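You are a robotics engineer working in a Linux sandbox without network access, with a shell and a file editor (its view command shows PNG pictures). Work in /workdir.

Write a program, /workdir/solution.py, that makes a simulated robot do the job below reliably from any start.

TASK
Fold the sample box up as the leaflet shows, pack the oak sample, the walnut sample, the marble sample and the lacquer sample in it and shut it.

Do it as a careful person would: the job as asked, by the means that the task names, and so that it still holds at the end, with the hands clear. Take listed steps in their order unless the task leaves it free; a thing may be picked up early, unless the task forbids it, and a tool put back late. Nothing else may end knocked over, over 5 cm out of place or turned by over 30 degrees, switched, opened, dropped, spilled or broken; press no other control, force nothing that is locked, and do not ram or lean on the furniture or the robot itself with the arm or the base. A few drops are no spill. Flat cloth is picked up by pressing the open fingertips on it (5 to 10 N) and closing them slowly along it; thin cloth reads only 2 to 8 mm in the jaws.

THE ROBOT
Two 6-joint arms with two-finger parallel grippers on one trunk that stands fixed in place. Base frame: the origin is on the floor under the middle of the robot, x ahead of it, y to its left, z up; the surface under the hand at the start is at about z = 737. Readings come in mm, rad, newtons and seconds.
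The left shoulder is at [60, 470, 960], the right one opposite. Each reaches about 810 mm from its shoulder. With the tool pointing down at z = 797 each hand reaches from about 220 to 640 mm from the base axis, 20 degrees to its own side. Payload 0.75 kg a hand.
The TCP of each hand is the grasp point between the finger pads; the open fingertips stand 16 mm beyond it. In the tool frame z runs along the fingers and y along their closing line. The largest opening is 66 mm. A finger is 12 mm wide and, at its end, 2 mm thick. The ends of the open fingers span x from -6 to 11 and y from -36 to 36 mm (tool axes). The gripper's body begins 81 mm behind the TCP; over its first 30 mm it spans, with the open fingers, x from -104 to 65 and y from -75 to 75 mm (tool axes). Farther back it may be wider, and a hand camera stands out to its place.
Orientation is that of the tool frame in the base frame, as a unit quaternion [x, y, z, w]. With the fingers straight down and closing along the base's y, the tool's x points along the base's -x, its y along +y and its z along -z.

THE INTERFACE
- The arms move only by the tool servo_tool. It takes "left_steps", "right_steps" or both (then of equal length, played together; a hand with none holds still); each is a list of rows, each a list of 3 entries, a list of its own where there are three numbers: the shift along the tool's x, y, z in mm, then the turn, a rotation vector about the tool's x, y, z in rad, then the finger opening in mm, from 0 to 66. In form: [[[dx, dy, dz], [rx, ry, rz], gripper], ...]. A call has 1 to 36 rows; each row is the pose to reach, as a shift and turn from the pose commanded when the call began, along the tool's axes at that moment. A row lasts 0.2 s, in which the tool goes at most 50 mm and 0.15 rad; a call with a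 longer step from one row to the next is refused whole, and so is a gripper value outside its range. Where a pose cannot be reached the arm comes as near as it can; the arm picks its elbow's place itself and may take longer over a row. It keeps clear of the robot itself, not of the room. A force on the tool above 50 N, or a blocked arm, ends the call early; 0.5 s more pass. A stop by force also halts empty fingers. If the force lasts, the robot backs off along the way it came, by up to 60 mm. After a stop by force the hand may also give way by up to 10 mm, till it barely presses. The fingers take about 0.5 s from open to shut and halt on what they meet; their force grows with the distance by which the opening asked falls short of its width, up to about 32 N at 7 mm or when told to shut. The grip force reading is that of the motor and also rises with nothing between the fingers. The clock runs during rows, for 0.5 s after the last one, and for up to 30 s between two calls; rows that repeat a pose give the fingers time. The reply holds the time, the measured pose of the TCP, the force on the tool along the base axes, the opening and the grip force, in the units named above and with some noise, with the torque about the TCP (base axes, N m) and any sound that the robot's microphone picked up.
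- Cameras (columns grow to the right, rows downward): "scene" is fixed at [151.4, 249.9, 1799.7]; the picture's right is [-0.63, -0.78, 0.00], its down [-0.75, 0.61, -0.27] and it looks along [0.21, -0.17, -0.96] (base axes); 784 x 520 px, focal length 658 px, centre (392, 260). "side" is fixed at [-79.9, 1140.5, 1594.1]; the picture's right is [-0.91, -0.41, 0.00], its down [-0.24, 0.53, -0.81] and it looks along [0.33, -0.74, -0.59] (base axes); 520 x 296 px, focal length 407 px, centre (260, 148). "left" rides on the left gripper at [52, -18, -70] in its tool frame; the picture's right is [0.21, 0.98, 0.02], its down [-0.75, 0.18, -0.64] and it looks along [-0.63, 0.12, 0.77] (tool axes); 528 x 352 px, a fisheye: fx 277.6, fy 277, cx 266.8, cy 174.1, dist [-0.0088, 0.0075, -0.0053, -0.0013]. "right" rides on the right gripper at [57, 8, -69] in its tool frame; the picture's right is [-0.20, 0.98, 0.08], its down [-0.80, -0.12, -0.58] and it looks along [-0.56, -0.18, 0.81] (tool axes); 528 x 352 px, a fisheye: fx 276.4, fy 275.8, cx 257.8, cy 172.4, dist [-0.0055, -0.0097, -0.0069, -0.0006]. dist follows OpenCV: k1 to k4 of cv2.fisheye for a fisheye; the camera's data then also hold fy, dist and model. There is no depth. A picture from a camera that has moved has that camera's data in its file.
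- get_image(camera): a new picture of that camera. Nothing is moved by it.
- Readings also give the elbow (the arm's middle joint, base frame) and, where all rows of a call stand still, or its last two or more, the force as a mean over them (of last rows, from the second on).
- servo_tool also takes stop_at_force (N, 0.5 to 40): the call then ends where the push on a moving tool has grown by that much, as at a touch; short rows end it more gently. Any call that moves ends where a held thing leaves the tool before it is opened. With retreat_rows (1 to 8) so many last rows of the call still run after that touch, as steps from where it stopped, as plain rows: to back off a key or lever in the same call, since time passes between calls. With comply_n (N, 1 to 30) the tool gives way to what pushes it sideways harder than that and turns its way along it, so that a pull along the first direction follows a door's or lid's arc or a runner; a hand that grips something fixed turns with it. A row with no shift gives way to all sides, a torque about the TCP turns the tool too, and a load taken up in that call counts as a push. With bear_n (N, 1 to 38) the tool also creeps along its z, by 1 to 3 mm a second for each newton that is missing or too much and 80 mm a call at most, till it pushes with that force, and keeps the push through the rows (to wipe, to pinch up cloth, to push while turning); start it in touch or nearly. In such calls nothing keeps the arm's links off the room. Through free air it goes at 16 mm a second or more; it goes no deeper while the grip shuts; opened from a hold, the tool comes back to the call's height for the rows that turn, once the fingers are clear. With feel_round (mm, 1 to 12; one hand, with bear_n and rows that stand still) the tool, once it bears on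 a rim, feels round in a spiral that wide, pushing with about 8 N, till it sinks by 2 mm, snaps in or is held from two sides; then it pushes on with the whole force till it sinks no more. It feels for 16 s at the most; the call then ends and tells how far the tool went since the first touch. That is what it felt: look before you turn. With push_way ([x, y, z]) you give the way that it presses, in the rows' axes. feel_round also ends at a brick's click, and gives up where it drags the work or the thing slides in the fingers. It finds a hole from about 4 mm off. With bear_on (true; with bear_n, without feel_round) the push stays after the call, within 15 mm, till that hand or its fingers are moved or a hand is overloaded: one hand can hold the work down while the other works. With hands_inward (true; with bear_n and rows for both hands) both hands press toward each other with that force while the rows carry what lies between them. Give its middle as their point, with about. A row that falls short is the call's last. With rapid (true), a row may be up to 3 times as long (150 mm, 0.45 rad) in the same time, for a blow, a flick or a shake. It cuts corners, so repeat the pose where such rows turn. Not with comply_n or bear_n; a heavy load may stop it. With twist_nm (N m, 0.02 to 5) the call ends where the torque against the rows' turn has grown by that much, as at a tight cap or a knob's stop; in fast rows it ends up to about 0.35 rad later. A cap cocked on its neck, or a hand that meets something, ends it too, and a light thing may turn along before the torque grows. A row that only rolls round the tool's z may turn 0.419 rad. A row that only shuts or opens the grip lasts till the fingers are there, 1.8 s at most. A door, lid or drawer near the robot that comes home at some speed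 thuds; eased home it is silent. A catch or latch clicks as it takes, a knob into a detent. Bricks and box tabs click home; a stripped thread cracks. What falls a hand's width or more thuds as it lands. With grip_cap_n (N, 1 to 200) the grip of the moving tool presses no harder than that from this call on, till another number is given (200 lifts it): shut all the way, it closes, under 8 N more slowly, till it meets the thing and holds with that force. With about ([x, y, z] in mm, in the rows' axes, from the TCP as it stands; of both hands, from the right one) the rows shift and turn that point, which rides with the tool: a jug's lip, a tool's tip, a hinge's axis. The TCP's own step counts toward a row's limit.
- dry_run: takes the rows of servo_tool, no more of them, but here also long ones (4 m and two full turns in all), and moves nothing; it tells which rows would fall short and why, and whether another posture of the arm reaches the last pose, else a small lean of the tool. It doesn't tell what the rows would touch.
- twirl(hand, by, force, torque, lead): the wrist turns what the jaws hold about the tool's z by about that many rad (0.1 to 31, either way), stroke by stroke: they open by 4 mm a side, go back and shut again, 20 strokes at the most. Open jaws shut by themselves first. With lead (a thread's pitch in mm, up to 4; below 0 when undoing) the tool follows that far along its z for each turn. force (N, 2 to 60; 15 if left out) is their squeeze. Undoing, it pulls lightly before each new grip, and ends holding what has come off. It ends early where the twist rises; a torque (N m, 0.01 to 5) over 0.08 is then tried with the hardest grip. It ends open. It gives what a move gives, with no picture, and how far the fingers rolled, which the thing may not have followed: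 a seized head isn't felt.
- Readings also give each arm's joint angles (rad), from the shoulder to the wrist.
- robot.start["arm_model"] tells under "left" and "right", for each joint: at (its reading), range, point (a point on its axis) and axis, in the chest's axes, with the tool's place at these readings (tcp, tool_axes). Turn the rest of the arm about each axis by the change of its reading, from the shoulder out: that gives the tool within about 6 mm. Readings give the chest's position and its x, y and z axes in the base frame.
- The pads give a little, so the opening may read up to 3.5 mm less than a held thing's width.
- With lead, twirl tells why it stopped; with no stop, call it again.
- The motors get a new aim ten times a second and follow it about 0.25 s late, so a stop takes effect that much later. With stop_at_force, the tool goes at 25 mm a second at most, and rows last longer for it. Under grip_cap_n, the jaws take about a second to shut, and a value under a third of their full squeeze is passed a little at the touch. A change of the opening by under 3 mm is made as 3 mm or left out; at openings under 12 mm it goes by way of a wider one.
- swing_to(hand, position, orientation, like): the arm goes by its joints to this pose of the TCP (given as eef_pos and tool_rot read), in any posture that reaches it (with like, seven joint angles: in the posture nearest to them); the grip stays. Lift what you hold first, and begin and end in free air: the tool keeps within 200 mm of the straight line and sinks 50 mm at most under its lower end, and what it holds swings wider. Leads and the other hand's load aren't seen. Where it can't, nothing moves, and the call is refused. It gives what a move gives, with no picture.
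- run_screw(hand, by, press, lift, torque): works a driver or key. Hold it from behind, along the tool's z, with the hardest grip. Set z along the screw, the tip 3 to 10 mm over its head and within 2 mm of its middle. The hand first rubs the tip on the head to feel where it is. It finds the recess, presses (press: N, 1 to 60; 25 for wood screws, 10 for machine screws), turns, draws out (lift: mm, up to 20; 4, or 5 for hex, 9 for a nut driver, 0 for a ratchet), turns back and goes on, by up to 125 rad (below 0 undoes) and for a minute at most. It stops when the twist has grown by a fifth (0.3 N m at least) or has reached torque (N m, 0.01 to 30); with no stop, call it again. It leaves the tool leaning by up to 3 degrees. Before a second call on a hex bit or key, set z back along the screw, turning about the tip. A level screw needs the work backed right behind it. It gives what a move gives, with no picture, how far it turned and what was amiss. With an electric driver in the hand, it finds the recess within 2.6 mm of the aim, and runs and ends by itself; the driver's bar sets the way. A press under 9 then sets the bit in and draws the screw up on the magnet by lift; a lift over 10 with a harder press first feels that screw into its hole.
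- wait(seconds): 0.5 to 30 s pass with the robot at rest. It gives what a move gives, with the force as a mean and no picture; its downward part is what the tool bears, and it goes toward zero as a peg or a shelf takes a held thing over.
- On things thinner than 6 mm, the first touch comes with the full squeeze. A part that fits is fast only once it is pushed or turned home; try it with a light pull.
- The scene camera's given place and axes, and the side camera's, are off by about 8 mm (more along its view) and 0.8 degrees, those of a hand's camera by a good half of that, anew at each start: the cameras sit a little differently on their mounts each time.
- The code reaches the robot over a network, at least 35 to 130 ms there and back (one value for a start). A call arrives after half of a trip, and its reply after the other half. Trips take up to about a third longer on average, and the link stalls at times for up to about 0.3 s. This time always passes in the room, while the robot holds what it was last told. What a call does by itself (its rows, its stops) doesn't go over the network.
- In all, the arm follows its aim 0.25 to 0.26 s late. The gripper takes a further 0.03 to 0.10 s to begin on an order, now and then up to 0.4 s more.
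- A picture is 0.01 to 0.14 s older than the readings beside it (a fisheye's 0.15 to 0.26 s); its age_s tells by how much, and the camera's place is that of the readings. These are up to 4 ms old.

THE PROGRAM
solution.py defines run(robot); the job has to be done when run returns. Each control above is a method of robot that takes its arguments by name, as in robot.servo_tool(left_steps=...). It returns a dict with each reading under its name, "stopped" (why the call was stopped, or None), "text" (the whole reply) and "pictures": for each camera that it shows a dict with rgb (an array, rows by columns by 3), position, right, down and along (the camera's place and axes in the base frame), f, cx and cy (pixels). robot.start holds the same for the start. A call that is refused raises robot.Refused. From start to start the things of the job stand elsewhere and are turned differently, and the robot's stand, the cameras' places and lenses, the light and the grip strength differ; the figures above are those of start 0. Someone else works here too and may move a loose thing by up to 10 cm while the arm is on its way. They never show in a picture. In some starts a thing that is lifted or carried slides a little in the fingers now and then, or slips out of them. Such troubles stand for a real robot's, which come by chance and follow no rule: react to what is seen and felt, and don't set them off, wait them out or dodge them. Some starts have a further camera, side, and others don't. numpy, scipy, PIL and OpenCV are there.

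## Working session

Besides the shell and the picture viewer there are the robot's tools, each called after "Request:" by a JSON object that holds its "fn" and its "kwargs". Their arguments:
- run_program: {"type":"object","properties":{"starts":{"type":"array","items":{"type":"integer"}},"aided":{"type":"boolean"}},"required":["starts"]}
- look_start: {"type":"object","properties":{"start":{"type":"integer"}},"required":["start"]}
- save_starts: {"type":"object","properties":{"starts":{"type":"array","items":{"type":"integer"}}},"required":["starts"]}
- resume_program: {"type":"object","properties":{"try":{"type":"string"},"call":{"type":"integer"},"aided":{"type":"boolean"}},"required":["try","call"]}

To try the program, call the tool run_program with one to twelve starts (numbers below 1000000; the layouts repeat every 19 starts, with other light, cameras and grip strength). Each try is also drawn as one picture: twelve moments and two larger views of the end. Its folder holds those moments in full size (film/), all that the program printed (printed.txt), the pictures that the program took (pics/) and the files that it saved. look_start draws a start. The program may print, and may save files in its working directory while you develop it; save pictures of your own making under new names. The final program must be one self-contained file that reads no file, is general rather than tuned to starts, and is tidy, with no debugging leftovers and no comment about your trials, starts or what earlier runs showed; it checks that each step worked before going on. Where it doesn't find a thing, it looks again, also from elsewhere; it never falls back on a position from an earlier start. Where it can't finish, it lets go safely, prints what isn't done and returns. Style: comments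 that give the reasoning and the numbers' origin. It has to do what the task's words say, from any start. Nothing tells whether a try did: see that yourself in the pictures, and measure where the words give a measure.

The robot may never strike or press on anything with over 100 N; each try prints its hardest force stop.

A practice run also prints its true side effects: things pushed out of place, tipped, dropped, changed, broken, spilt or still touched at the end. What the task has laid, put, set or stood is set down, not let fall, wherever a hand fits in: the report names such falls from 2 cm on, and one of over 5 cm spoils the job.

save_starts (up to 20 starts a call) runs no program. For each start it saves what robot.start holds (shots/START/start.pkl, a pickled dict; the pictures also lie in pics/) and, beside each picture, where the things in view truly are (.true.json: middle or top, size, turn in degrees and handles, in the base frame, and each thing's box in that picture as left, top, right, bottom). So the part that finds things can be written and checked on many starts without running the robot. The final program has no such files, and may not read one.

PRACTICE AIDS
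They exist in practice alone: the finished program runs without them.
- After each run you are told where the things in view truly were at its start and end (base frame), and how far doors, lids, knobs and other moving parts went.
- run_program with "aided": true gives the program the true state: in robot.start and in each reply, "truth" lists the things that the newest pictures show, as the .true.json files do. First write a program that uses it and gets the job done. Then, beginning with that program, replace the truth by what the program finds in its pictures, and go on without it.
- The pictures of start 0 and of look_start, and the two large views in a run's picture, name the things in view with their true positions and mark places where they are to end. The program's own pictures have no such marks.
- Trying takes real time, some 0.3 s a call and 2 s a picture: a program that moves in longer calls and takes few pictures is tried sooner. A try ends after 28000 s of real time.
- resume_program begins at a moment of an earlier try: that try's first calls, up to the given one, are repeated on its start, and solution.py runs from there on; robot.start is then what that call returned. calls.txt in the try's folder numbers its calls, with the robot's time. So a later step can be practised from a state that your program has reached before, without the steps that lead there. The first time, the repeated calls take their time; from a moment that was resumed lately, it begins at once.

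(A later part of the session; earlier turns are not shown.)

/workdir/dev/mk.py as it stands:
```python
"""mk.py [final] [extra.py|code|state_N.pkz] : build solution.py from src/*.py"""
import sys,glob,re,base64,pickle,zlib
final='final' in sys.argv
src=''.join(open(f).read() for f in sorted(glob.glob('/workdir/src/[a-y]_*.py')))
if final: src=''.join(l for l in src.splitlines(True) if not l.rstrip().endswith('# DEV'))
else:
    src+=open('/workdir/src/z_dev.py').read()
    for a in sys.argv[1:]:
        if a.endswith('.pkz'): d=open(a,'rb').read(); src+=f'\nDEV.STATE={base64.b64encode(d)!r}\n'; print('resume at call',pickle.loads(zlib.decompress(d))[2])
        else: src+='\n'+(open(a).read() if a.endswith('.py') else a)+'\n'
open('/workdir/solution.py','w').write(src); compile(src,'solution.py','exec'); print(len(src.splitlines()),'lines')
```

View /workdir/runs/130_start2000/film.png

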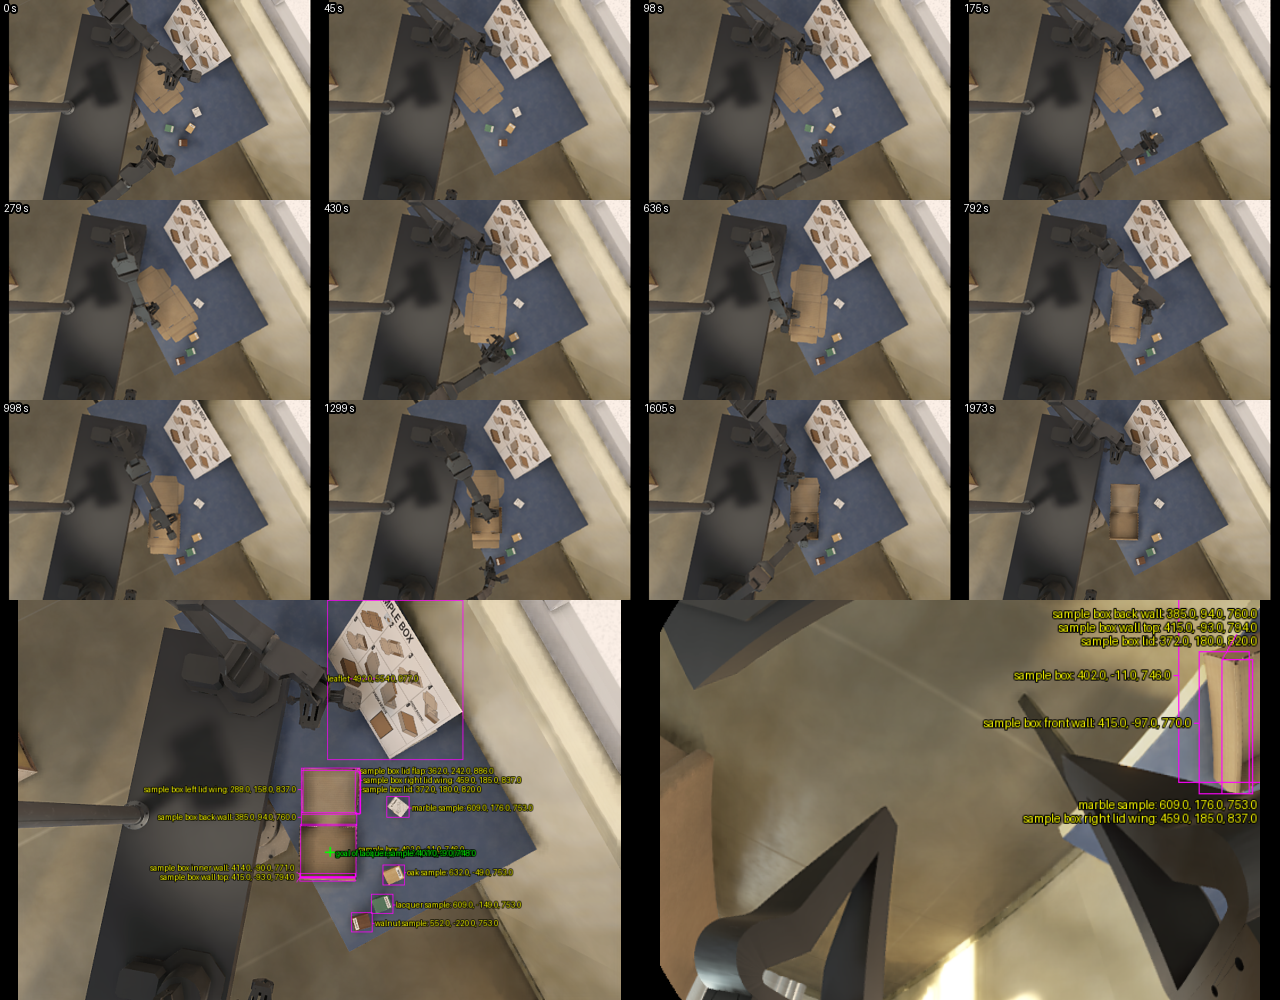

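View /workdir/runs/130_start2007/film.png

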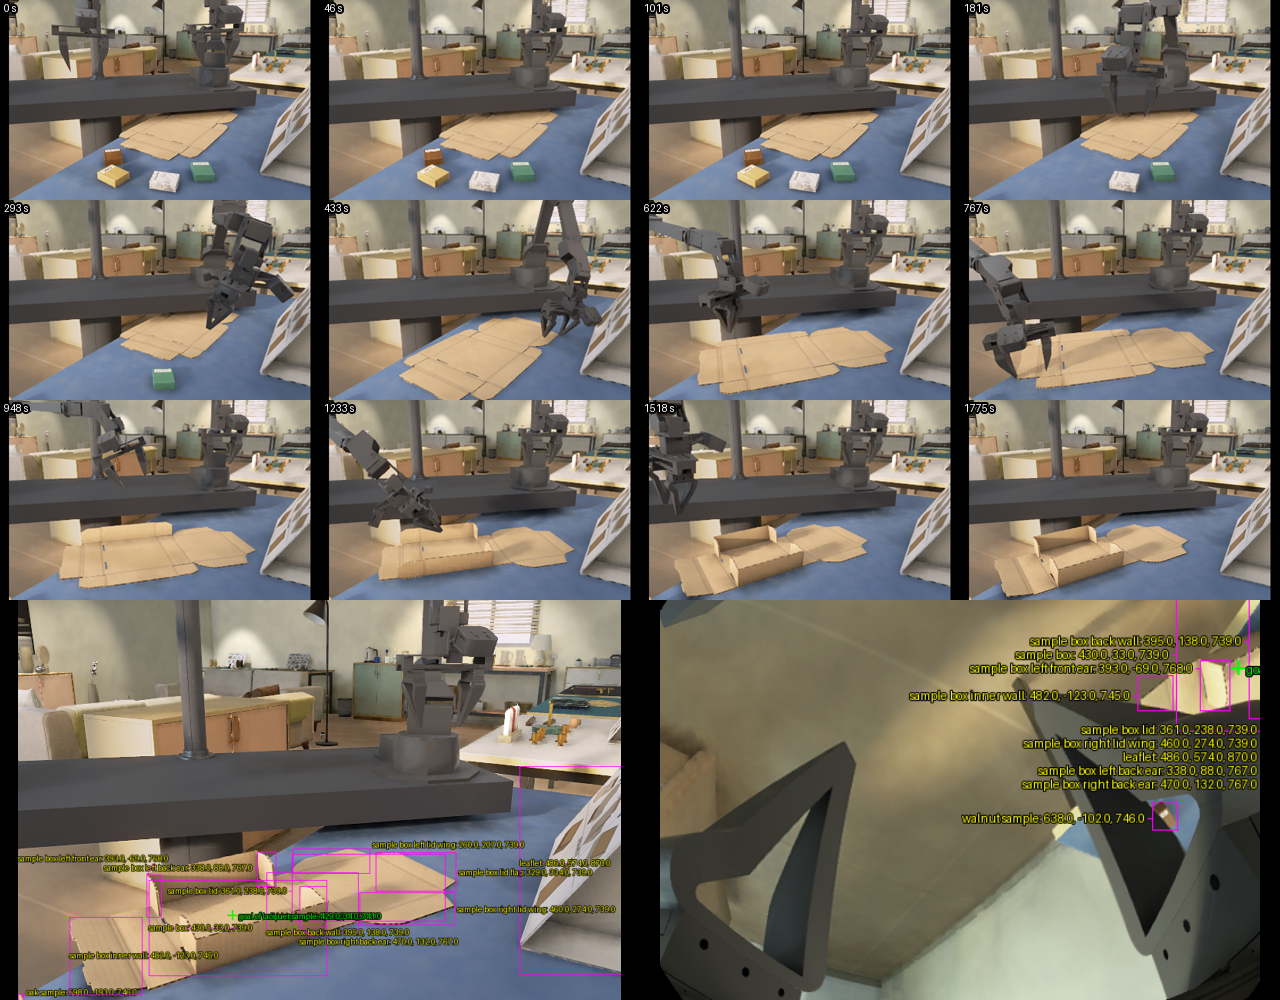

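```bash
cd /workdir; cat runs/130_start2000/printed.txt; echo ----; cat runs/130_start2007/printed.txt; echo; for s in 2001 2002 2003 2004 2005 2006 2008 2009; do echo "== $s"; cat runs/130_start$s/printed.txt; done; cat src/f_pack.py
```

```text
Could not pack the oak sample: no hand reaches to push the oak sample.
Not done: pack the oak sample; pack the walnut sample; pack the marble sample; pack the lacquer sample; shut the box
----
Could not fold and lock the front wall: no hand reaches to fold the front wall.
Not done: fold and lock the front wall; raise the back wall; fold the right wing; fold the left wing; fold the flap; pack the oak sample; pack the walnut sample; pack the marble sample; pack the lacquer sample; shut the box

== 2001
== 2002
== 2003
== 2004
== 2005
== 2006
== 2008
== 2009


# ---------------------------------------------------------------- making room and packing

# Where the box is worked on: first well within the left hand's reach, then within the
# right's (about 590 mm from a shoulder at this height). `borne` are the points of the box
# frame that need the table under them there: where fingers press and where samples lie.
# `clear` outlines where fingers go low beside the blank: at the sides, then in front.
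Place = namedtuple("Place", "x y yaw borne clear")
LEFT_PLACE = Place(404, 76, 0, mirrored([(40, -60), (95, 0), (95, 60), (10, 200)]), mirrored([(160, -70), (160, 70)]))
RIGHT_PLACE = Place(392, -35, 0, mirrored([(10, -140), (60, -60), (60, 87), (10, 300)]),
                    mirrored([(30, -300), (45, -180)]))
# The middle of the blank's area, and the area's mean distance from there.
DRAG_MIDDLE, DRAG_RADIUS = vec(0, 68, 0), 160


def take_stock(bench):
    """Find the blank, the table, the leaflet's stand and the samples."""
    for arm in bench.rig.arms:
        bench.rest(arm)
    views = [bench.picture()] + [bench.view_from(arm, vec(330, 250 * arm.side, 1170),
                                                 vec(420, 150 * arm.side, TABLE_Z)) for arm in bench.rig.arms]
    for view in views:
        view.learn_colours(WORK_AREA.at_height(TABLE_Z))
    search_blank(views, bench.blank, range(-180, 180, 4))
    # Views from different heights and rolls tell the joints' errors apart.
    views = bench.survey([(250, 330, 0), (70, 380, -80), (-100, 330, -130),
                          (-280, 380, 0), (-100, 300, 80), (70, 280, 130)])
    scene = bench.picture()
    if place_fixed_camera(scene, bench.blank):
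        bench.scene_camera = scene.p, scene.R
        scene.develop()
        views.append(scene)
    bench.table = Table(views, bench.blank)
    bench.rig.obstacles = bench.table.obstacles
    found = spot_samples(views, bench.table, bench.blank, SAMPLE_AREA)
    bench.samples = name_samples(found, list(SAMPLE_COLOURS))
    for name in SAMPLE_COLOURS:
        if name not in bench.samples:
            search_sample(bench, name)


def view_over(bench, place, height, roll=0):
    """A picture from straight over a place; the right hand takes it unless the left is much nearer."""
    arm = min(bench.rig.arms, key=lambda arm: norm(arm.shoulder - place) + 50 * arm.side)
    if bench.holder:
        bench.let_go()
    bench.rest(bench.rig.other(arm))
    return bench.view_from(arm, place + UP * height, place, roll)


def around(place, reach):
    return Grid(place[:2] - reach, place[:2] + reach + 1, 1.5)


def search_sample(bench, name):
    """Look for a sample all over the table, with more pictures each time, and then on the card."""
    def finds():
        for arm in bench.rig.arms:
            bench.rest(arm)
        views = []
        for y in (None, -300, -50, 150, 400):
            views.append(bench.picture() if y is None else view_over(bench, vec(430, y, TABLE_Z), 390))
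            yield spot_samples(views, bench.table, bench.blank, SAMPLE_AREA)
        for place in bench.blank.to_base([(0, y, 0) for y in (0, -70, 200)]):
            yield spot_on_card(view_over(bench, place, 250), bench.blank, around(place, 150))

    for found in finds():
        found = name_samples([sample for sample in found if not any(norm(sample.p - other.p) < 30
                                                                    for other in bench.packed.values())],
                             [other for other in SAMPLE_COLOURS if other not in bench.packed])
        if name in found:
            bench.samples.update(found)
            return
    raise Setback(f"the {name} sample was not found")


def respot(bench, name, view):
    """Update a sample from a close view; tells how far it lay from where it was thought."""
    old = bench.samples[name].p
    found = (spot_samples([view], bench.table, bench.blank, around(old, 75))
             + spot_on_card(view, bench.blank, around(old, 75)))
    found = [sample for sample in found if norm(sample.p - old) < 35]
    if not found:
        DEV.log("respot failed", name, found)  # DEV
        return np.inf
    bench.samples[name] = found[0]
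    DEV.sample(name, found[0], old)  # DEV
    return norm(found[0].p - old)


def sight_sample(bench, name):
    """See exactly where a sample lies now, since it may have been moved."""
    for roll in (0, 60, -60):
        if respot(bench, name, view_over(bench, bench.samples[name].p, 230, roll)) < np.inf:
            return
        search_sample(bench, name)
    raise Setback(f"the {name} sample was not recognised from close by")


def working_place(bench, wanted):
    """The blank as near to a wanted place as the table and the leaflet's stand allow."""
    table, z = bench.table, bench.blank.place[2]
    borne, clear = (np.pad(points, [(0, 0), (0, 1)]) for points in (wanted.borne, wanted.clear))
    changes = sorted(product(range(-16, 81, 8), range(-24, 161, 8), range(-12, 45, 4)),
                     key=lambda change: norm(vec(*change) * [1.3 if change[0] > 0 else 3, 1, 2.5]))
    for change in changes:
        x, y, yaw = np.add(wanted[:3], change)
        blank = Blank((x, y, z), yaw)
        if all(table.read(distances, blank.to_base(points)).min() >= least for distances, points, least in (
                (table.inside, borne, 8), (table.from_stand, RIM, 25), (table.from_stand, clear, 50))):
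            return blank
    raise GiveUp("the table has no room for the blank within reach of both hands")


def pushes(bench, goal):
    """Pushes on the blank's edge, those that bring it nearest to `goal` first.

    A thing that drags on the table goes along the push and turns by the push's moment
    about its middle. If it is also pressed where it is pushed, it goes without turning,
    and the push may slant much more. Each push is a rim point's index, whether it
    presses, and the blank's places on its way.
    """
    blank, table = bench.blank, bench.table
    rim, outward, _ = blank.rim()
    outline, samples = blank.to_box(rim[::3]), sample_balls(bench.samples.values())
    beside = table.read(beside_card(blank), rim + 14 * outward)
    raised = rim[:, 2] > blank.place[2] + CARD
    from_raised = cdist((rim + 7 * outward)[:, :2], rim[raised, :2]).min(axis=1, initial=np.inf)
    straight = norm(sum(np.roll(outward, k, axis=0) for k in (-1, 0, 1))) > 2.9

    def room(place):
        points = place.to_base(outline)
        return min(table.read(table.from_stand, points).min(), gap(np.pad(points, [(0, 0), (0, 1)]), samples),
                   table.read(table.inside, place.to_base(DRAG_MIDDLE)) - 70)

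    def astray(place):
        # The edge toward the robot is the hardest to get at, so x counts most.
        off = (goal.to_base(DRAG_MIDDLE) - place.to_base(DRAG_MIDDLE)) * [2.5, 1, 0]
        return np.hypot(norm(off), np.radians(wrap(goal.yaw - place.yaw)) * DRAG_RADIUS)

    def finger_room(place, index):
        tip = place.to_base(RIM[index] + 8 * RIM_NORMAL[index])
        return min(table.read(table.inside, tip) - 8, tip[0] - PLATFORM_X - 30)

    found, least_room = [], min(room(blank), 6)
    for index in np.flatnonzero(straight & (beside > 9) & (from_raised > 22))[::2]:
        for pressed, slant in [*product([False], (0, 14, -14)), *product([True], range(-60, 61, 15))]:
            motion = -rot_z(slant) @ RIM_NORMAL[index]
            if not pressed:
                motion = motion + np.cross(RIM[index] - DRAG_MIDDLE, motion) * UP / DRAG_RADIUS
            places, step = [blank], motion / norm(motion) * np.clip(astray(blank) / 9, 3, 15)
            while len(places) < 11 and finger_room(blank, index) > 0:
                place = places[-1].slid(step * [1, 1, 0], np.degrees(step[2] / DRAG_RADIUS), DRAG_MIDDLE)
                if astray(place) > astray(places[-1]) or finger_room(place, index) < 0 or room(place) < least_room:
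                    break
                places.append(place)
            gain = astray(blank) - astray(places[-1])
            if gain > 2:
                found.append((gain * (1 - abs(slant) / 300), index, pressed, places))
    return [entry[1:] for entry in sorted(found, key=lambda entry: -entry[0])]


def push_blank(bench, goal, jammed):
    """Push the blank toward `goal` with a finger's pad; tells whether any useful push was within reach.

    Pressing alone would not do: the fingers may grip card no better than the table does.
    `jammed` collects the points of the rim where a push got stuck.
    """
    rig = bench.rig
    for index, pressed, places in pushes(bench, goal):
        if any(norm(RIM[index] - point) < 40 for point in jammed):
            continue

        def make(lean, flip):
            def at(place, off, z):
                edge, outward = RIM[index] * [1, 1, 0] + UP * z, RIM_NORMAL[index]
                if pressed:  # one tip on the card carries the other 1 mm over the table
                    on_top = edge + outward * (off - 22) + UP * CARD
                    return place.touch(on_top, bearing(outward), lean, -5, flip, 22, -1)
                return place.touch(edge + outward * off, bearing(outward), lean, -8, flip, OPEN, 1)

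            return [at(places[0], 7, 10), at(places[0], 7, 0), *[at(place, 3 * pressed, 0) for place in places]]

        ways = [way for arm in rig.arms for way in rig.ways(
            arm, make, product((0, 15, -15, 30, -30, 42, -42), FLIPS), lambda lean, flip: 0.3 * abs(lean),
            bench.things() - [0, 0, 0, 8]) if not arm.digs_in(way.q, way.poses[3].p - way.poses[2].p)]
        if ways:
            way = bench.alone("push the blank", ways)
            bench.reach(way, UP * 60)
            (bench.drag if pressed else bench.skim)(way.arm, way.poses[1:])
            DEV.state(bench, f"pushed {pressed} {RIM[index][:2].round()} to {places[-1].place[:2].round()} {places[-1].yaw:.0f}", way.arm)  # DEV
            misses = [norm(pose.p - way.arm.pose.p) for pose in way.poses[2:]]
            reached = places[np.argmin(misses)]
            if misses[-1] > 10:
                jammed.append(RIM[index])
                DEV.log("JAMMED", misses[-1])  # DEV
            bench.blank.place, bench.blank.yaw = reached.place, reached.yaw
            bench.leave(way.arm, UP * 70)
            bench.look(way.arm, 70)
            return True
    return False


def haul_box(bench, goal):
    """Draw the box to `goal` by a side wall; tells whether one stood within reach."""
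    blank, rig = bench.blank, bench.rig

    def make(side, y, lean, flip):
        outward = PANELS[side].outward
        return [place.folded(blank.angle).pinch(side, 126 * cos_sin(outward) + (0, y), outward, lean, flip, 30)
                for place in (blank, goal)]

    options = list(product([side for side in SIDES if blank.angle[side] > 65], (0, 40, -40), LEANS, FLIPS))
    ways = [way for arm in rig.arms for way in rig.ways(
        arm, make, options, lambda side, y, lean, flip: 0.05 * abs(y) + 0.3 * abs(lean), bench.things() - [0, 0, 0, 8])]
    if ways:
        way = bench.alone("draw the box along", ways)
        arm, (start, end) = way.arm, [opened(pose, 0) for pose in way.poses]
        bench.reach(way, UP * 45)
        rig.move(arm, [start], dwell=3, touching=True, grip_cap_n=200)
        # Lifted a little, the wall cannot press the floor on the table.
        rig.move(arm, [shifted(start, 3 * UP), shifted(end, 3 * UP), end], step=8, turn=0.05, touching=True)
        DEV.state(bench, "pushed by haul", arm)  # DEV
        rig.move(arm, way.poses[1:], dwell=3, touching=True)
        blank.place, blank.yaw = goal.place, goal.yaw
        bench.leave(arm, UP * 45)
        bench.look(arm, 70)
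    return bool(ways)


def slide_box(bench, wanted, leeway):
    """Bring the box to a working place, unless it is within `leeway` mm of it."""
    blank, goal, jammed = bench.blank, working_place(bench, wanted), []

    def astray():
        return max(norm(goal.place - blank.place), 3 * abs(wrap(goal.yaw - blank.yaw)))

    for count in range(10):
        if astray() < (8 + count if count else leeway):
            break
        DEV.log("goal", goal.place, goal.yaw)  # DEV
        clear_samples(bench, [wanted, RIGHT_PLACE])
        if not (haul_box(bench, goal) or push_blank(bench, goal, jammed)):
            break
    if astray() > 30:
        raise Setback("the blank does not get to its place")


def clear_samples(bench, stops):
    """Put aside the samples that lie where the blank will pass or the hands will work."""
    grid, places = WORK_AREA, [working_place(bench, stop) for stop in stops]
    rims = [place.folded(bench.blank.angle).rim()[0] for place in [bench.blank, *places]]
    swept = sum(filled(grid.uv(rim), grid.shape) for ends in zip(rims, rims[1:]) for rim in np.linspace(*ends, 12))
    for stop, place in zip(stops, places):
        cv2.fillConvexPoly(swept, grid.uv(place.to_base([(x, y, 0) for x, y in stop.clear])).astype(np.int32), 1)
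    free = distance_map(swept)

    def in_the_way(name):
        # At first each gets a wide berth; later it is moved only if it lies well in the blank's way.
        return Table.read(free, sample_balls([bench.samples[name]])).min() < (1 if name in bench.put_aside else 26)

    for name in sorted(bench.samples, key=lambda name: bench.samples[name].p[1]):
        if in_the_way(name):
            sight_sample(bench, name)
        if in_the_way(name):
            # The raised lid will be in the left hand's way, so the right hand's places go first.
            bring(bench, name, lambda: (spare_places(bench, name, free, [bench.rig.right])
                                        or spare_places(bench, name, free, [bench.rig.left])))
        bench.put_aside.add(name)


def spare_places(bench, name, free, arms):
    """Places for a sample that all `arms` reach, the handiest first; `free` maps the room there is."""
    table, sample = bench.table, bench.samples[name]
    others = sample_balls([other for other in bench.samples.values() if other is not sample])
    places = []
    for p in WORK_AREA.at_height(table.z)[::2, ::2][((free > 28) & (table.inside > 36)
                                                     & (table.from_stand > 65))[::2, ::2]]:
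        far = max(norm((arm.shoulder - p)[:2]) for arm in arms)
        if p[0] > PLATFORM_X + 60 and 250 < far < 695:
            # Lengthwise toward the shoulder, a leaning hand can take it from farther off.
            place = sample._replace(p=p, yaw=bearing(sum(arm.shoulder - p for arm in arms)) + 90)
            jaws = np.column_stack([sample_points(place, [(-36, 0, 5), (36, 0, 5)]), (12, 12)])
            room = gap(np.vstack([sample_balls([place]), jaws]), others)
            cramped = max(36 - table.read(free, sample_balls([place])).min(), 0)
            if room > 8 and cramped < 18:
                places.append((0.1 * norm(p - sample.p) + 0.5 * max(far - 560, 0)
                               + 0.3 * max(p[1], 0) - min(room, 16) + 0.3 * cramped ** 2, place))
    return [place for _, place in sorted(places, key=lambda entry: entry[0])[:120:4]]


def carry_ways(bench, name, goal):
    """Ways to take a sample by its long sides and to put it down at `goal`."""
    blank, start, walls = bench.blank, bench.samples[name], bench.blank.balls()
    others = [other for other in (*bench.samples.values(), *bench.packed.values()) if other is not start]
    # Close to the robot, it is taken nearer to its outer end.
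    off = np.clip((PLATFORM_X + 58 - start.p[0]) / 2, 0, 14) * np.sign(level(start.yaw + 90)[0])

    def make(lean, tilt, flip, half_turns):
        def at(p, part, width):
            yaw = start.yaw + part * (wrap(2 * (goal.yaw - start.yaw)) / 2 + 180 * half_turns)
            return Blank(p, yaw).touch(vec(0, off, 2 + OPEN / 2 * np.radians(abs(tilt))), 0, lean, tilt, flip, width)

        return [at(start.p + UP * 35, 0, OPEN), at(start.p, 0, OPEN),
                *[at(p, part, start.size[0]) for p, part in zip(places, parts)], at(goal.p, 1, start.size[0] + 6)]

    # It goes straight or else round the raised lid, and is turned on the last stretch.
    behind = min(blank.to_box(start.p)[1], 330)
    for detour in [[]] + [blank.to_base([(x, behind, 0), (x, 40, 0)]) for x in (-165, 165) if behind > 60]:
        corners = [start.p, *detour, goal.p]
        stretches = [np.linspace(a, b, int(norm(b - a) / 30) + 4) for a, b in zip(corners, corners[1:])]
        places = np.vstack(stretches)
        parts = np.r_[np.zeros(len(places) - len(stretches[-1])), np.linspace(0, 1, len(stretches[-1]))]
        # It is carried low, just over the other samples, and higher only to clear the walls.
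        near_wall = cdist(places[:, :2], walls[walls[:, 2] < start.p[2] + 55, :2]).min(axis=1, initial=np.inf) < 70
        places[:, 2] = start.p[2] + np.where(near_wall, 62, 30)
        if gap(np.column_stack([places + UP * 42, np.full(len(places), 45)]), walls) > 0:
            ways = [way for arm in bench.rig.arms for way in bench.rig.ways(
                arm, make, product((0, 12, -12, 24, -24, 36, -36), (0, 10, -10), FLIPS, (0, 1, -1)),
                lambda lean, tilt, flip, half_turns: 0.25 * abs(lean) + 1.5 * abs(tilt) + 2 * abs(half_turns),
                np.vstack([walls, sample_balls(others)]) - [0, 0, 0, 6])]
            if ways:
                return ways
    return []


def carry(bench, name, goal, ways):
    rig = bench.rig
    way = bench.alone(f"carry the {name} sample", ways)
    arm = way.arm
    bench.reach(way, UP * 30)
    from_above = bench.samples[name]
    if respot(bench, name, bench.picture(arm)) > 15:
        raise Setback(f"the {name} sample has moved")
    if bench.samples[name].score < min(from_above.score, 0.78):  # partly hidden from here
        bench.samples[name] = from_above
    ways = [other for other in carry_ways(bench, name, goal)
            if other.arm is arm and abs(other.q - way.q).max() < 0.5]
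    _, down, *carried, put = rig.best(ways, f"take the {name} sample").poses
    rig.move(arm, [shifted(down, UP * 26)], step=15)
    rig.settle(arm)
    # Far out, the calibration may be 6 mm off in height, so the hand feels for the table.
    rig.move(arm, [down], step=6, touching=True)
    arm.push = -7 * UP
    rig.move(arm, [shifted(down, -3 * UP)], dwell=1)
    DEV.state(bench, "down", arm)  # DEV
    arm.push, rise = np.zeros(3), arm.pose.p[2] + 2 - down.p[2]
    if rise > 10:
        raise Setback(f"a finger came down on the {name} sample")
    down = shifted(down, UP * rise)
    rig.move(arm, [down], touching=True)
    rig.move(arm, [opened(down, 33)], dwell=4, touching=True, grip_cap_n=200)
    put = shifted(put, put.R[:, 0] * ((arm.pose.p - down.p) @ down.R[:, 0]))
    DEV.state(bench, "gripped", arm)  # DEV
    width = arm.width
    if not 38 < width < 56:
        raise Setback(f"the {name} sample was not gripped")
    try:
        for stretch in (carried[:1], carried[1:], carried[-1:], [put]):
            rig.move(arm, [opened(pose, 0) for pose in stretch], step=12, touching=stretch[0] is put)
            if arm.width < width - 10:
                raise Setback(f"the {name} sample slipped out of the fingers")
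    except Setback:
        if arm.width >= width - 10:  # still held, so it goes back to where it lay
            rig.move(arm, [opened(carried[0]._replace(p=vec(*carried[0].p[:2], arm.goal.p[2])), 0),
                           opened(down, 0)], step=12, touching=True)
        raise
    DEV.state(bench, "put", arm)  # DEV
    rig.move(arm, [opened(put, width + 9)], dwell=3, touching=True)
    bench.samples[name] = goal
    bench.leave(arm, UP * 65)
    DEV.sample(name, goal, goal.p)  # DEV


def carry_to_any(bench, name, goals):
    """Carry a sample to the first goal that a hand can take it to; tells whether there was one."""
    for goal in goals:
        ways = carry_ways(bench, name, goal)
        if ways:
            carry(bench, name, goal, ways)
            return True
    return False


def bring(bench, name, goals):
    """Carry a sample to one of `goals()`.

    If no hand can, it is put where the nearer hand gets a better hold of it, and if that
    does not help, it is passed to the other hand: beside the blank, or else on it.
    """
    near, far = sorted(bench.rig.arms, key=lambda arm: norm(arm.shoulder - bench.samples[name].p))
    for arms in ([near], [near, far], [far], []):
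        if carry_to_any(bench, name, goals()):
            return
        rooms = [beside_card(bench.blank), within_card(bench.blank)][:len(arms)]
        places = [place for free in rooms for place in spare_places(bench, name, free, arms)]
        if not carry_to_any(bench, name, places) and arms == [near]:
            steer_sample(bench, name, near)
        sight_sample(bench, name)
    raise Setback(f"no hand can carry the {name} sample")


def steer_sample(bench, name, arm):
    """Push a sample that lies too far off, or too near the robot, to where it can be gripped.

    A hand gets to such places only if it leans, and in a grip it can lean only along the
    sample. Pushed at one end, off its middle, the sample goes in a curve: it turns by the
    push's offset over the square of its half diagonal, some 5 degrees in 9 mm.
    """
    table, sample = bench.table, bench.samples[name]
    others = np.vstack([bench.blank.balls(),
                        sample_balls([other for other in bench.samples.values() if other is not sample])])
    from_blank = beside_card(bench.blank)

    def curve(end, side):
        places = [sample]
        for _ in range(8):
            places.append(sample._replace(p=sample_points(places[-1], (0, -9 * end, 0)),
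                                          yaw=places[-1].yaw - 5 * end * side))
        return places

    def make(end, side, lean, flip):
        # The hand tilts so that the other fingertip passes over the sample.
        def at(place, off=0, z=6):
            return Blank(place.p, place.yaw).touch(vec(14 * side, (sample.size[1] / 2 + off) * end, z),
                                                   90 * end, lean, -25, flip, 44, 1)

        return [at(sample, 9, 26), at(sample, 9), *map(at, curve(end, side))]

    def cost(end, side, lean, flip):
        places = curve(end, side)
        balls = sample_balls(places[4:])
        room = min(gap(balls, others), table.read(table.inside, balls).min(),
                   *[table.read(distances, balls).min() - 16 for distances in (table.from_stand, from_blank)])
        return norm((places[-1].p[:2] - (380, 230 * arm.side)) * (3, 1)) + 0.2 * abs(lean) + 4 * max(-room, 0)

    way = bench.alone(f"push the {name} sample", bench.rig.ways(
        arm, make, product((1, -1), (1, -1), range(-52, 53, 13), FLIPS), cost, others - [0, 0, 0, 6]))
    bench.reach(way, -50 * way.poses[0].R[:, 2])
    bench.rig.move(arm, way.poses[1:], step=6, touching=True)
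    DEV.state(bench, "steered", arm)  # DEV
    bench.samples[name] = curve(*way.option[:2])[-1]
    bench.leave(arm, 15 * UP - 50 * arm.goal.R[:, 2])


FLAP_LINE = -72  # in the box frame, 2 mm behind where the flap comes down


def pack(bench, name):
    """Put a sample on the box's floor, clear of where the flap and the wings come down."""
    blank = bench.blank

    def slots():
        # The front row goes midway between the back row and the flap.
        packed, free = [blank.to_box(other.p) - (0, other.size[1] / 2, 0) for other in bench.packed.values()], []
        for x in (33, -33):
            fronts = [y for other_x, y, _ in packed if other_x * x > 0]
            if len(fronts) < 2:
                free.append((x, (fronts[0] + FLAP_LINE) / 2 if fronts else 39, CARD))
        return [bench.samples[name]._replace(p=blank.to_base(place), yaw=blank.yaw)
                for place in sorted(free, key=lambda place: -place[1])]

    def stowed():
        sight_sample(bench, name)
        sample = bench.samples[name]
        corners = sample_points(sample, vec(*product((-0.5, 0.5), (-0.5, 0.5), [0])) * sample.size)
        ys = blank.to_box(corners)[:, 1]
        return (any(norm(sample.p - slot.p) < 12 for slot in slots()) and abs(wrap(2 * (sample.yaw - blank.yaw))) < 30
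                and ys.min() > (FLAP_LINE if ys.mean() < 0 else -2))  # the front row needs 70 mm

    if not stowed():
        bring(bench, name, slots)
        if not stowed():
            raise Setback(f"the {name} sample does not lie in its place in the box")
    bench.packed[name] = bench.samples.pop(name)
```

```bash
cd /workdir && python3 dev/mk.py "DEV.patience=16" && cat src/g_run.py && ls runs/130_start2007 && head -30 runs/130_start2007/calls.txt | cut -c1-200
```

```text
2732 lines


# ---------------------------------------------------------------- the job

def refine_calibration(bench):
    """Add close views of the blank where the hands will work on it."""
    bench.survey([(-130, 220, 0), (0, 300, 70), (200, 230, -60)])


# What to do, where the box has to be for it, and how.
STEPS = [
    ("find the blank and the samples", None, take_stock),
    ("calibrate the hands", LEFT_PLACE, refine_calibration),
    *[(f"fold the {side}", LEFT_PLACE, fold_side, side) for side in SIDES],
    *[(f"fold the {ear}", LEFT_PLACE, fold_ear, ear) for ear in ("right back ear", "left back ear")],
    ("calibrate the hands again", RIGHT_PLACE, refine_calibration),
    *[(f"fold the {ear}", RIGHT_PLACE, fold_ear, ear) for ear in ("right front ear", "left front ear")],
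    ("fold and lock the front wall", RIGHT_PLACE, fold_front),
    ("raise the back wall", RIGHT_PLACE, raise_back_wall),
    ("fold the right wing", RIGHT_PLACE, fold_in_jaws, "right wing", (120, 266), 96, 86),
    ("fold the left wing", RIGHT_PLACE, fold_in_jaws, "left wing", (-120, 266), 96, 86),
    ("fold the flap", RIGHT_PLACE, fold_in_jaws, "flap", (0, 318), 68, 55, 25),
    *[(f"pack the {name} sample", None, pack, name) for name in SAMPLE_COLOURS],
    ("shut the box", None, shut_lid),
]
TRIES = 12


def attempt(bench, place, step, *arguments):
    """Do a step; after a setback let go, see how the box stands and try again."""
    leeway = 25
    for count in range(TRIES):
        bench.setbacks = count
        try:
            if count:
                bench.let_go()
                if bench.table:
                    bench.look_again()
            if place:
                slide_box(bench, place, leeway)
            return step(bench, *arguments)
        except Setback as setback:
            DEV.log("SETBACK", setback)  # DEV
            if DEV.give_up(setback): raise GiveUp(setback)  # DEV
            if count == TRIES - 1:
                raise GiveUp(setback) from None
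            leeway = 10 if isinstance(setback, OutOfReach) or count % 3 == 2 else 25


def run(robot):
    bench = Bench(robot)
    bench = DEV.begin(bench)  # DEV
    for index, (what, *how) in enumerate(STEPS):
        if DEV.step(bench, index, what): continue  # DEV
        try:
            attempt(bench, *how)
        except GiveUp as reason:
            print(f"Could not {what}: {reason}.")
            break  # DEV
            print("Not done:", "; ".join(entry[0] for entry in STEPS[index:]))
            break
    try:
        bench.let_go()
    except Setback as setback:
        print(f"The hands could not be drawn back: {setback}.")
calls.txt
film
film.png
pics
printed.txt
solution.py
1 0.8 s swing_to
2 2.6 s servo_tool
3 3.5 s swing_to
4 7.3 s servo_tool
5 7.4 s get_image
6 10.5 s servo_tool
7 10.7 s get_image
8 13.8 s servo_tool
9 13.9 s get_image
10 17.2 s servo_tool
11 20.8 s servo_tool
12 20.9 s get_image
13 26.6 s servo_tool
14 26.8 s get_image
15 29.9 s servo_tool
16 30.0 s get_image
17 32.9 s servo_tool
18 33.0 s get_image
19 39.1 s servo_tool
20 39.2 s get_image
21 42.3 s servo_tool
22 42.4 s get_image
23 46.3 s servo_tool
24 53.2 s servo_tool
25 53.3 s get_image
26 56.4 s servo_tool
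27 56.5 s get_image
28 58.6 s servo_tool
29 58.7 s get_image
30 61.5 s servo_tool
```

Request:
{"fn": "run_program", "kwargs": {"starts": [2000,2007], "aided": true}}

```text
start 2000: the program ran to its end; ended at 1946 s after 855 calls; force stops 0; side effects: none; picture: runs/131_start2000/film.png
truly, at the start (base frame, mm): sample box middle [304.0, 249.0, 746.0], turned 48.0 degrees; oak sample middle [579.0, 3.0, 753.0], turned 156.0 degrees; sample box inside top [303.0, 250.0, 748.0], turned 48.0 degrees; walnut sample middle [547.0, -100.0, 753.0], turned -81.0 degrees; marble sample middle [604.0, 117.0, 753.0], turned -145.0 degrees; lacquer sample middle [442.0, -23.0, 753.0], turned 88.0 degrees; sample box right side middle [381.0, 336.0, 746.0], turned to 0.0 degrees (shut 90.0, open 0.0); sample box right front ear middle [465.0, 261.0, 746.0], turned to -0.0 degrees (shut 90.0, open 0.0); sample box front wall middle [387.0, 176.0, 746.0], turned to -0.0 degrees (shut 90.0, open 0.0); sample box left front ear middle [311.0, 88.0, 746.0], turned to -0.0 degrees (shut 90.0, open 0.0); sample box wall top middle [407.0, 157.0, 746.0], turned to -0.0 degrees (shut 90.0, open 0.0); sample box inner wall middle [427.0, 140.0, 746.0], turned to 0.0 degrees (shut 90.0, open 0.0); sample box right back ear middle [298.0, 409.0, 746.0], turned to 0.0 degrees (shut 90.0, open 0.0); sample box back wall middle [221.0, 323.0, 746.0], turned to -0.0 degrees (shut 90.0, open 0.0); sample box left side middle [227.0, 163.0, 746.0], turned to 0.0 degrees (shut 90.0, open 0.0); leaflet middle [492.0, 554.0, 877.0], turned -49.0 degrees
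truly, at the end (base frame, mm): sample box middle [399.0, -23.0, 746.0], turned 8.0 degrees; oak sample middle [682.0, -35.0, 753.0], turned 130.0 degrees; sample box inside top [399.0, -21.0, 748.0], turned 8.0 degrees; walnut sample middle [562.0, -229.0, 753.0], turned -65.0 degrees; marble sample middle [609.0, 179.0, 753.0], turned -119.0 degrees; lacquer sample middle [614.0, -149.0, 753.0], turned 120.0 degrees; sample box lid flap middle [363.0, 232.0, 885.0], turned to 65.4 degrees (shut 90.0, open 0.0); sample box left lid wing middle [287.0, 149.0, 837.0], turned to 91.7 degrees (shut 90.0, open 0.0); sample box lid middle [372.0, 169.0, 820.0], turned to -0.7 degrees (shut 90.0, open 0.0); sample box right lid wing middle [459.0, 173.0, 837.0], turned to 91.2 degrees (shut 90.0, open 0.0); leaflet middle [500.0, 555.0, 877.0], turned -48.0 degrees; sample box left front ear middle [349.0, -114.0, 771.0], turned to 89.6 degrees (shut 90.0, open 0.0); sample box wall top middle [411.0, -106.0, 794.0], turned to 89.9 degrees (shut 90.0, open 0.0); sample box front wall middle [411.0, -109.0, 770.0], turned to 89.4 degrees (shut 90.0, open 0.0); sample box inner wall middle [410.0, -102.0, 771.0], turned to 89.2 degrees (shut 90.0, open 0.0); sample box back wall middle [384.0, 82.0, 760.0], turned to 34.9 degrees (shut 90.0, open 0.0)
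truly, parts that move: sample box right side turns from 90 (shut) to 0 (open) degrees: 0 at the start, 0 to 134.4 on the way, 89.6 at the end; sample box right front ear turns from 90 (shut) to 0 (open) degrees: -0 at the start, -0.5 to 149.9 on the way, 89.6 at the end; sample box front wall turns from 90 (shut) to 0 (open) degrees: -0 at the start, -0.1 to 90.6 on the way, 89.4 at the end; sample box left front ear turns from 90 (shut) to 0 (open) degrees: -0 at the start, -0.9 to 144.9 on the way, 89.6 at the end; sample box wall top turns from 90 (shut) to 0 (open) degrees: -0 at the start, -0 to 95.2 on the way, 89.9 at the end; sample box inner wall turns from 90 (shut) to 0 (open) degrees: 0 at the start, -1 to 116.1 on the way, 89.2 at the end; sample box right back ear turns from 90 (shut) to 0 (open) degrees: 0 at the start, -0.5 to 156 on the way, 92.8 at the end; sample box back wall turns from 90 (shut) to 0 (open) degrees: -0 at the start, -1.4 to 38 on the way, 34.9 at the end
Could not pack the oak sample: no hand reaches to push the oak sample.

start 2007: the program ran to its end; ended at 2097 s after 904 calls; force stops 0; side effects: none; picture: runs/131_start2007/film.png
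truly, at the start (base frame, mm): sample box middle [275.0, 244.0, 739.0], turned 43.0 degrees; oak sample middle [517.0, 18.0, 746.0], turned -51.0 degrees; sample box inside top [274.0, 245.0, 740.0], turned 43.0 degrees; walnut sample middle [426.0, 23.0, 746.0], turned -90.0 degrees; marble sample middle [566.0, 128.0, 746.0], turned -27.0 degrees; lacquer sample middle [546.0, 226.0, 746.0], turned -101.0 degrees; sample box right side middle [360.0, 323.0, 739.0], turned to 0.0 degrees (shut 90.0, open 0.0); sample box right front ear middle [437.0, 241.0, 739.0], turned to -0.0 degrees (shut 90.0, open 0.0); sample box left front ear middle [268.0, 83.0, 739.0], turned to -0.0 degrees (shut 90.0, open 0.0); sample box right back ear middle [284.0, 403.0, 739.0], turned to 0.0 degrees (shut 90.0, open 0.0); sample box inner wall middle [388.0, 123.0, 739.0], turned to 0.0 degrees (shut 90.0, open 0.0); sample box front wall middle [351.0, 163.0, 739.0], turned to -0.0 degrees (shut 90.0, open 0.0); sample box wall top middle [370.0, 143.0, 739.0], turned to -0.0 degrees (shut 90.0, open 0.0); sample box back wall middle [200.0, 324.0, 739.0], turned to -0.0 degrees (shut 90.0, open 0.0); leaflet middle [486.0, 574.0, 870.0], turned -42.0 degrees; sample box right lid wing middle [202.0, 476.0, 739.0], turned to 0.0 degrees (shut 90.0, open 0.0)
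truly, at the end (base frame, mm): sample box middle [428.0, 17.0, 739.0], turned 15.0 degrees; oak sample middle [454.0, 66.0, 749.0], turned 14.0 degrees; sample box inside top [427.0, 18.0, 740.0], turned 15.0 degrees; walnut sample middle [389.0, 53.0, 749.0], turned 17.0 degrees; marble sample middle [409.0, -12.0, 749.0], turned 16.0 degrees; lacquer sample middle [473.0, -3.0, 749.0], turned -166.0 degrees; leaflet middle [486.0, 574.0, 870.0], turned -42.0 degrees; sample box back wall middle [405.0, 101.0, 763.0], turned to 87.4 degrees (shut 90.0, open 0.0); sample box left back ear middle [344.0, 80.0, 763.0], turned to 89.4 degrees (shut 90.0, open 0.0); sample box left front ear middle [390.0, -80.0, 763.0], turned to 89.6 degrees (shut 90.0, open 0.0); sample box right back ear middle [468.0, 114.0, 763.0], turned to 89.4 degrees (shut 90.0, open 0.0); sample box wall top middle [450.0, -64.0, 787.0], turned to 91.5 degrees (shut 90.0, open 0.0); sample box front wall middle [451.0, -67.0, 763.0], turned to 89.4 degrees (shut 90.0, open 0.0); sample box inner wall middle [449.0, -60.0, 763.0], turned to 87.6 degrees (shut 90.0, open 0.0); sample box lid flap middle [448.0, -56.0, 767.0], turned to 86.8 degrees (shut 90.0, open 0.0); sample box left side middle [339.0, -7.0, 763.0], turned to 89.6 degrees (shut 90.0, open 0.0)
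truly, parts that move: sample box right side turns from 90 (shut) to 0 (open) degrees: 0 at the start, 0 to 134.3 on the way, 89.6 at the end; sample box right front ear turns from 90 (shut) to 0 (open) degrees: -0 at the start, -4 to 156.9 on the way, 89.6 at the end; sample box left front ear turns from 90 (shut) to 0 (open) degrees: -0 at the start, -2.8 to 144.8 on the way, 89.6 at the end; sample box right back ear turns from 90 (shut) to 0 (open) degrees: 0 at the start, -0.5 to 157.7 on the way, 89.4 at the end; sample box inner wall turns from 90 (shut) to 0 (open) degrees: 0 at the start, -0.4 to 109 on the way, 87.6 at the end; sample box front wall turns from 90 (shut) to 0 (open) degrees: -0 at the start, -0.1 to 93.2 on the way, 89.4 at the end; sample box wall top turns from 90 (shut) to 0 (open) degrees: -0 at the start, -0.1 to 94.2 on the way, 91.5 at the end; sample box back wall turns from 90 (shut) to 0 (open) degrees: -0 at the start, -1.7 to 90.6 on the way, 87.4 at the end
```

```bash
cd /workdir && grep -n -i "sample\|SETBACK\|STEP\|goal\|JAMM" runs/131_start2000/log.txt | cut -c1-170 | head -90; echo; echo =======; grep -n -i "sample\|SETBACK\|STEP\|goal\|JAMM" runs/131_start2007/log.txt | cut -c1-170 | head -100
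```

```text
1:#0 ===== 0 find the blank and the samples t=0
7:#46 goal [404.  68. 745.] 4
8:#48   sample walnut [546. -99.] moved 0 0.97 err [-1.  1.] 1
9:#48 plan carry the walnut sample right (24, 0, 1, 0) 43 43
10:#51   sample walnut [543. -99.] moved 3 0.97 err [-4.  1.] 1
14:#65   sample walnut [ 560. -230.] moved 0 0.97 err [-2. -1.] 1
15:#67   sample lacquer [439.5 -22.5] moved 2 0.98 err [-2.5  0.5] 0
16:#67 plan carry the lacquer sample right (24, 0, 1, 0) 37 37
17:#70   sample lacquer [436.5 -21. ] moved 3 0.96 err [-5.5  2. ] 0
21:#81   sample lacquer [ 610. -150.] moved 0 0.98 err [-4. -1.] 0
22:#83   sample oak [580.5   6. ] moved 2 0.97 err [1.5 3. ] 0
23:#83 plan carry the oak sample right (36, -10, 1, 0) 4 4
24:#88   sample oak [577.5   1.5] moved 5 0.96 err [-1.5 -1.5] 0
28:#102   sample oak [610. -50.] moved 0 0.97 err [-2. -2.] -1
29:#105   sample marble [603.  118.5] moved 2 0.96 err [-1.   1.5] 1
30:#105 plan carry the marble sample left (24, 0, 1, 0) 22 22
31:#108   sample marble [600. 120.] moved 3 0.96 err [-4.  3.] 1
35:#122   sample marble [600. 180.] moved 0 0.96 err [-4.  2.] 1
39:#147 goal [404.  68. 745.] 4
43:#166 goal [404.  68. 745.] 4
47:#182 goal [404.  68. 745.] 4
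51:#200 goal [404.  68. 745.] 4
55:#218 goal [404.  68. 745.] 4
59:#242 goal [404.  68. 745.] 4
85:#333 goal [404.   68.  744.7] 4
87:#342   sample oak [681.  -34.5] moved 2 0.94 err [-1.   0.5] -2
115:#443 goal [400.  -19.  745.2] 8
182:#669 goal [400.  -19.  744.8] 8
196:#717 ===== 14 pack the oak sample t=1604
197:#722   sample oak [681.  -34.5] moved 0 0.95 err [-1.   0.5] 2
198:#722 SETBACK no hand reaches to push the oak sample
200:#734   sample oak [681.  -34.5] moved 0 0.95 err [-1.   0.5] 2
201:#734 SETBACK no hand reaches to push the oak sample
203:#746   sample oak [681.  -34.5] moved 0 0.95 err [-1.   0.5] 2
204:#746 SETBACK no hand reaches to push the oak sample
206:#758   sample oak [681.  -34.5] moved 0 0.95 err [-1.   0.5] 2
207:#758 SETBACK no hand reaches to push the oak sample
209:#770   sample oak [681.  -34.5] moved 0 0.95 err [-1.   0.5] 2
210:#770 SETBACK no hand reaches to push the oak sample
212:#782   sample oak [681.  -34.5] moved 0 0.95 err [-1.   0.5] 2
213:#782 SETBACK no hand reaches to push the oak sample
215:#794   sample oak [682.5 -34.5] moved 2 0.95 err [0.5 0.5] -2
216:#794 SETBACK no hand reaches to push the oak sample
218:#806   sample oak [681.  -34.5] moved 2 0.95 err [-1.   0.5] 2
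219:#806 SETBACK no hand reaches to push the oak sample
221:#818   sample oak [681.  -34.5] moved 0 0.95 err [-1.   0.5] 2
222:#818 SETBACK no hand reaches to push the oak sample
224:#830   sample oak [681.  -34.5] moved 0 0.95 err [-1.   0.5] 2
225:#830 SETBACK no hand reaches to push the oak sample
227:#842   sample oak [681.  -34.5] moved 0 0.95 err [-1.   0.5] 2
228:#842 SETBACK no hand reaches to push the oak sample
230:#854   sample oak [679.5 -34.5] moved 2 0.95 err [-2.5  0.5] 2
231:#854 SETBACK no hand reaches to push the oak sample

=======
1:#0 ===== 0 find the blank and the samples t=0
9:#50 goal [404.   76.  738.7] 0
10:#52   sample oak [516.  12.] moved 3 0.95 err [-1. -6.] -1
11:#52 plan carry the oak sample right (24, 0, 1, 0) 9 9
12:#58   sample oak [517.5  15. ] moved 3 0.82 err [ 0.5 -3. ] -1
16:#70   sample oak [ 590. -200.] moved 0 0.95 err [-3. -5.] -2
17:#72   sample walnut [424.5  18. ] moved 3 0.94 err [-1.5 -5. ] 2
18:#72 plan carry the walnut sample right (36, 0, 1, 0) 28 28
20:#77 SETBACK the walnut sample has moved
22:#89 goal [404.   76.  738.7] 0
24:#96   sample walnut [489.  -58.5] moved 5 0.95 err [-2.  -6.5] 1
25:#96 plan carry the walnut sample right (36, 0, 1, 0) 28 28
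26:#102   sample walnut [489. -57.] moved 2 0.81 err [-2. -5.] 1
30:#114   sample walnut [ 630. -110.] moved 0 0.95 err [-4. -7.] -1
31:#117   sample marble [568.5 118.5] moved 5 0.97 err [ 2.5 -9.5] -1
32:#117 plan carry the marble sample left (0, -10, -1, 0) 17 17
33:#121   sample marble [568.5 118.5] moved 0 0.94 err [ 2.5 -9.5] -1
37:#132   sample marble [380.   0.] moved 0 0.97 err [-1. -6.] -1
38:#135   sample marble [378.5   3. ] moved 3 0.94 err [-2.5 -3. ] 1
39:#135 plan carry the marble sample right (-36, 0, -1, -1) 15 15
40:#139   sample marble [375.5   3. ] moved 3 0.72 err [-5.5 -3. ] 1
44:#151   sample marble [ 680. -190.] moved 0 0.94 err [-3. -7.] 0
45:#154   sample lacquer [547.5 217.5] moved 5 0.97 err [ 1.5 -8.5] -3
46:#154 plan carry the lacquer sample left (12, 0, 1, 0) 47 47
47:#160   sample lacquer [549.  217.5] moved 2 0.96 err [ 3.  -8.5] -3
51:#172   sample lacquer [590. 240.] moved 0 0.97 err [  4. -10.] -2
55:#193 goal [404.   76.  738.7] 0
59:#224 goal [404.   76.  738.7] 0
63:#243 goal [404.   76.  738.7] 0
84:#314 SETBACK the left side did not come up
101:#381 goal [404.  76. 736.] 0
120:#449 goal [404.   76.  736.1] 0
133:#504 goal [424.   21.  736.1] 16
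163:#610 SETBACK no hand reaches to fold the front wall
165:#618 goal [424.   21.  734.7] 16
224:#774 ===== 14 pack the oak sample t=1788
225:#779   sample oak [ 590.  -201.5] moved 2 0.76 err [-3.  -6.5] 1
226:#779 plan carry the oak sample right (24, -10, 1, 0) 7 7
227:#783   sample oak [ 588.5 -201.5] moved 2 0.7 err [-4.5 -6.5] 1
231:#795   sample oak [451.3  63.8] moved 0 0.76 err [-1.7 -5.2] 0
232:#797   sample oak [452.8  62.3] moved 2 0.88 err [-0.2 -6.7] -2
233:#797 ===== 15 pack the walnut sample t=1841
234:#799   sample walnut [ 630.  -111.5] moved 2 0.97 err [-4.  -8.5] -3
235:#799 plan carry the walnut sample right (36, 0, 1, 0) 3 3
236:#802   sample walnut [ 624. -113.] moved 6 0.75 err [-10. -10.] 1
240:#814   sample walnut [387.2  48.1] moved 0 0.97 err [ 0.2 -6.9] -2
241:#816   sample walnut [385.7  49.6] moved 2 0.73 err [-1.3 -5.4] 0
242:#816 ===== 16 pack the marble sample t=1878
243:#818   sample marble [ 677. -190.] moved 3 0.93 err [-6. -7.] -2
244:#818 plan carry the marble sample right (36, 0, 1, 0) 4 4
245:#822   sample marble [ 675.5 -190. ] moved 2 0.61 err [-7.5 -7. ] -2
249:#836   sample marble [403.7 -19.5] moved 0 0.93 err [-3.3 -7.5] -2
250:#838   sample marble [406.7 -16.5] moved 4 0.91 err [-0.3 -4.5] 0
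251:#838 ===== 17 pack the lacquer sample t=1921
252:#841   sample lacquer [588.5 241.5] moved 2 0.95 err [ 2.5 -8.5] 0
253:#841 plan carry the lacquer sample left (24, 0, 1, 0) 6 6
254:#844   sample lacquer [584. 243.] moved 5 0.96 err [-2. -7.] 0
258:#855   sample lacquer [468.3  -5.5] moved 0 0.95 err [-0.7 -3.5] 0
259:#858   sample lacquer [468.3  -8.5] moved 3 0.88 err [-0.7 -6.5] -2
```

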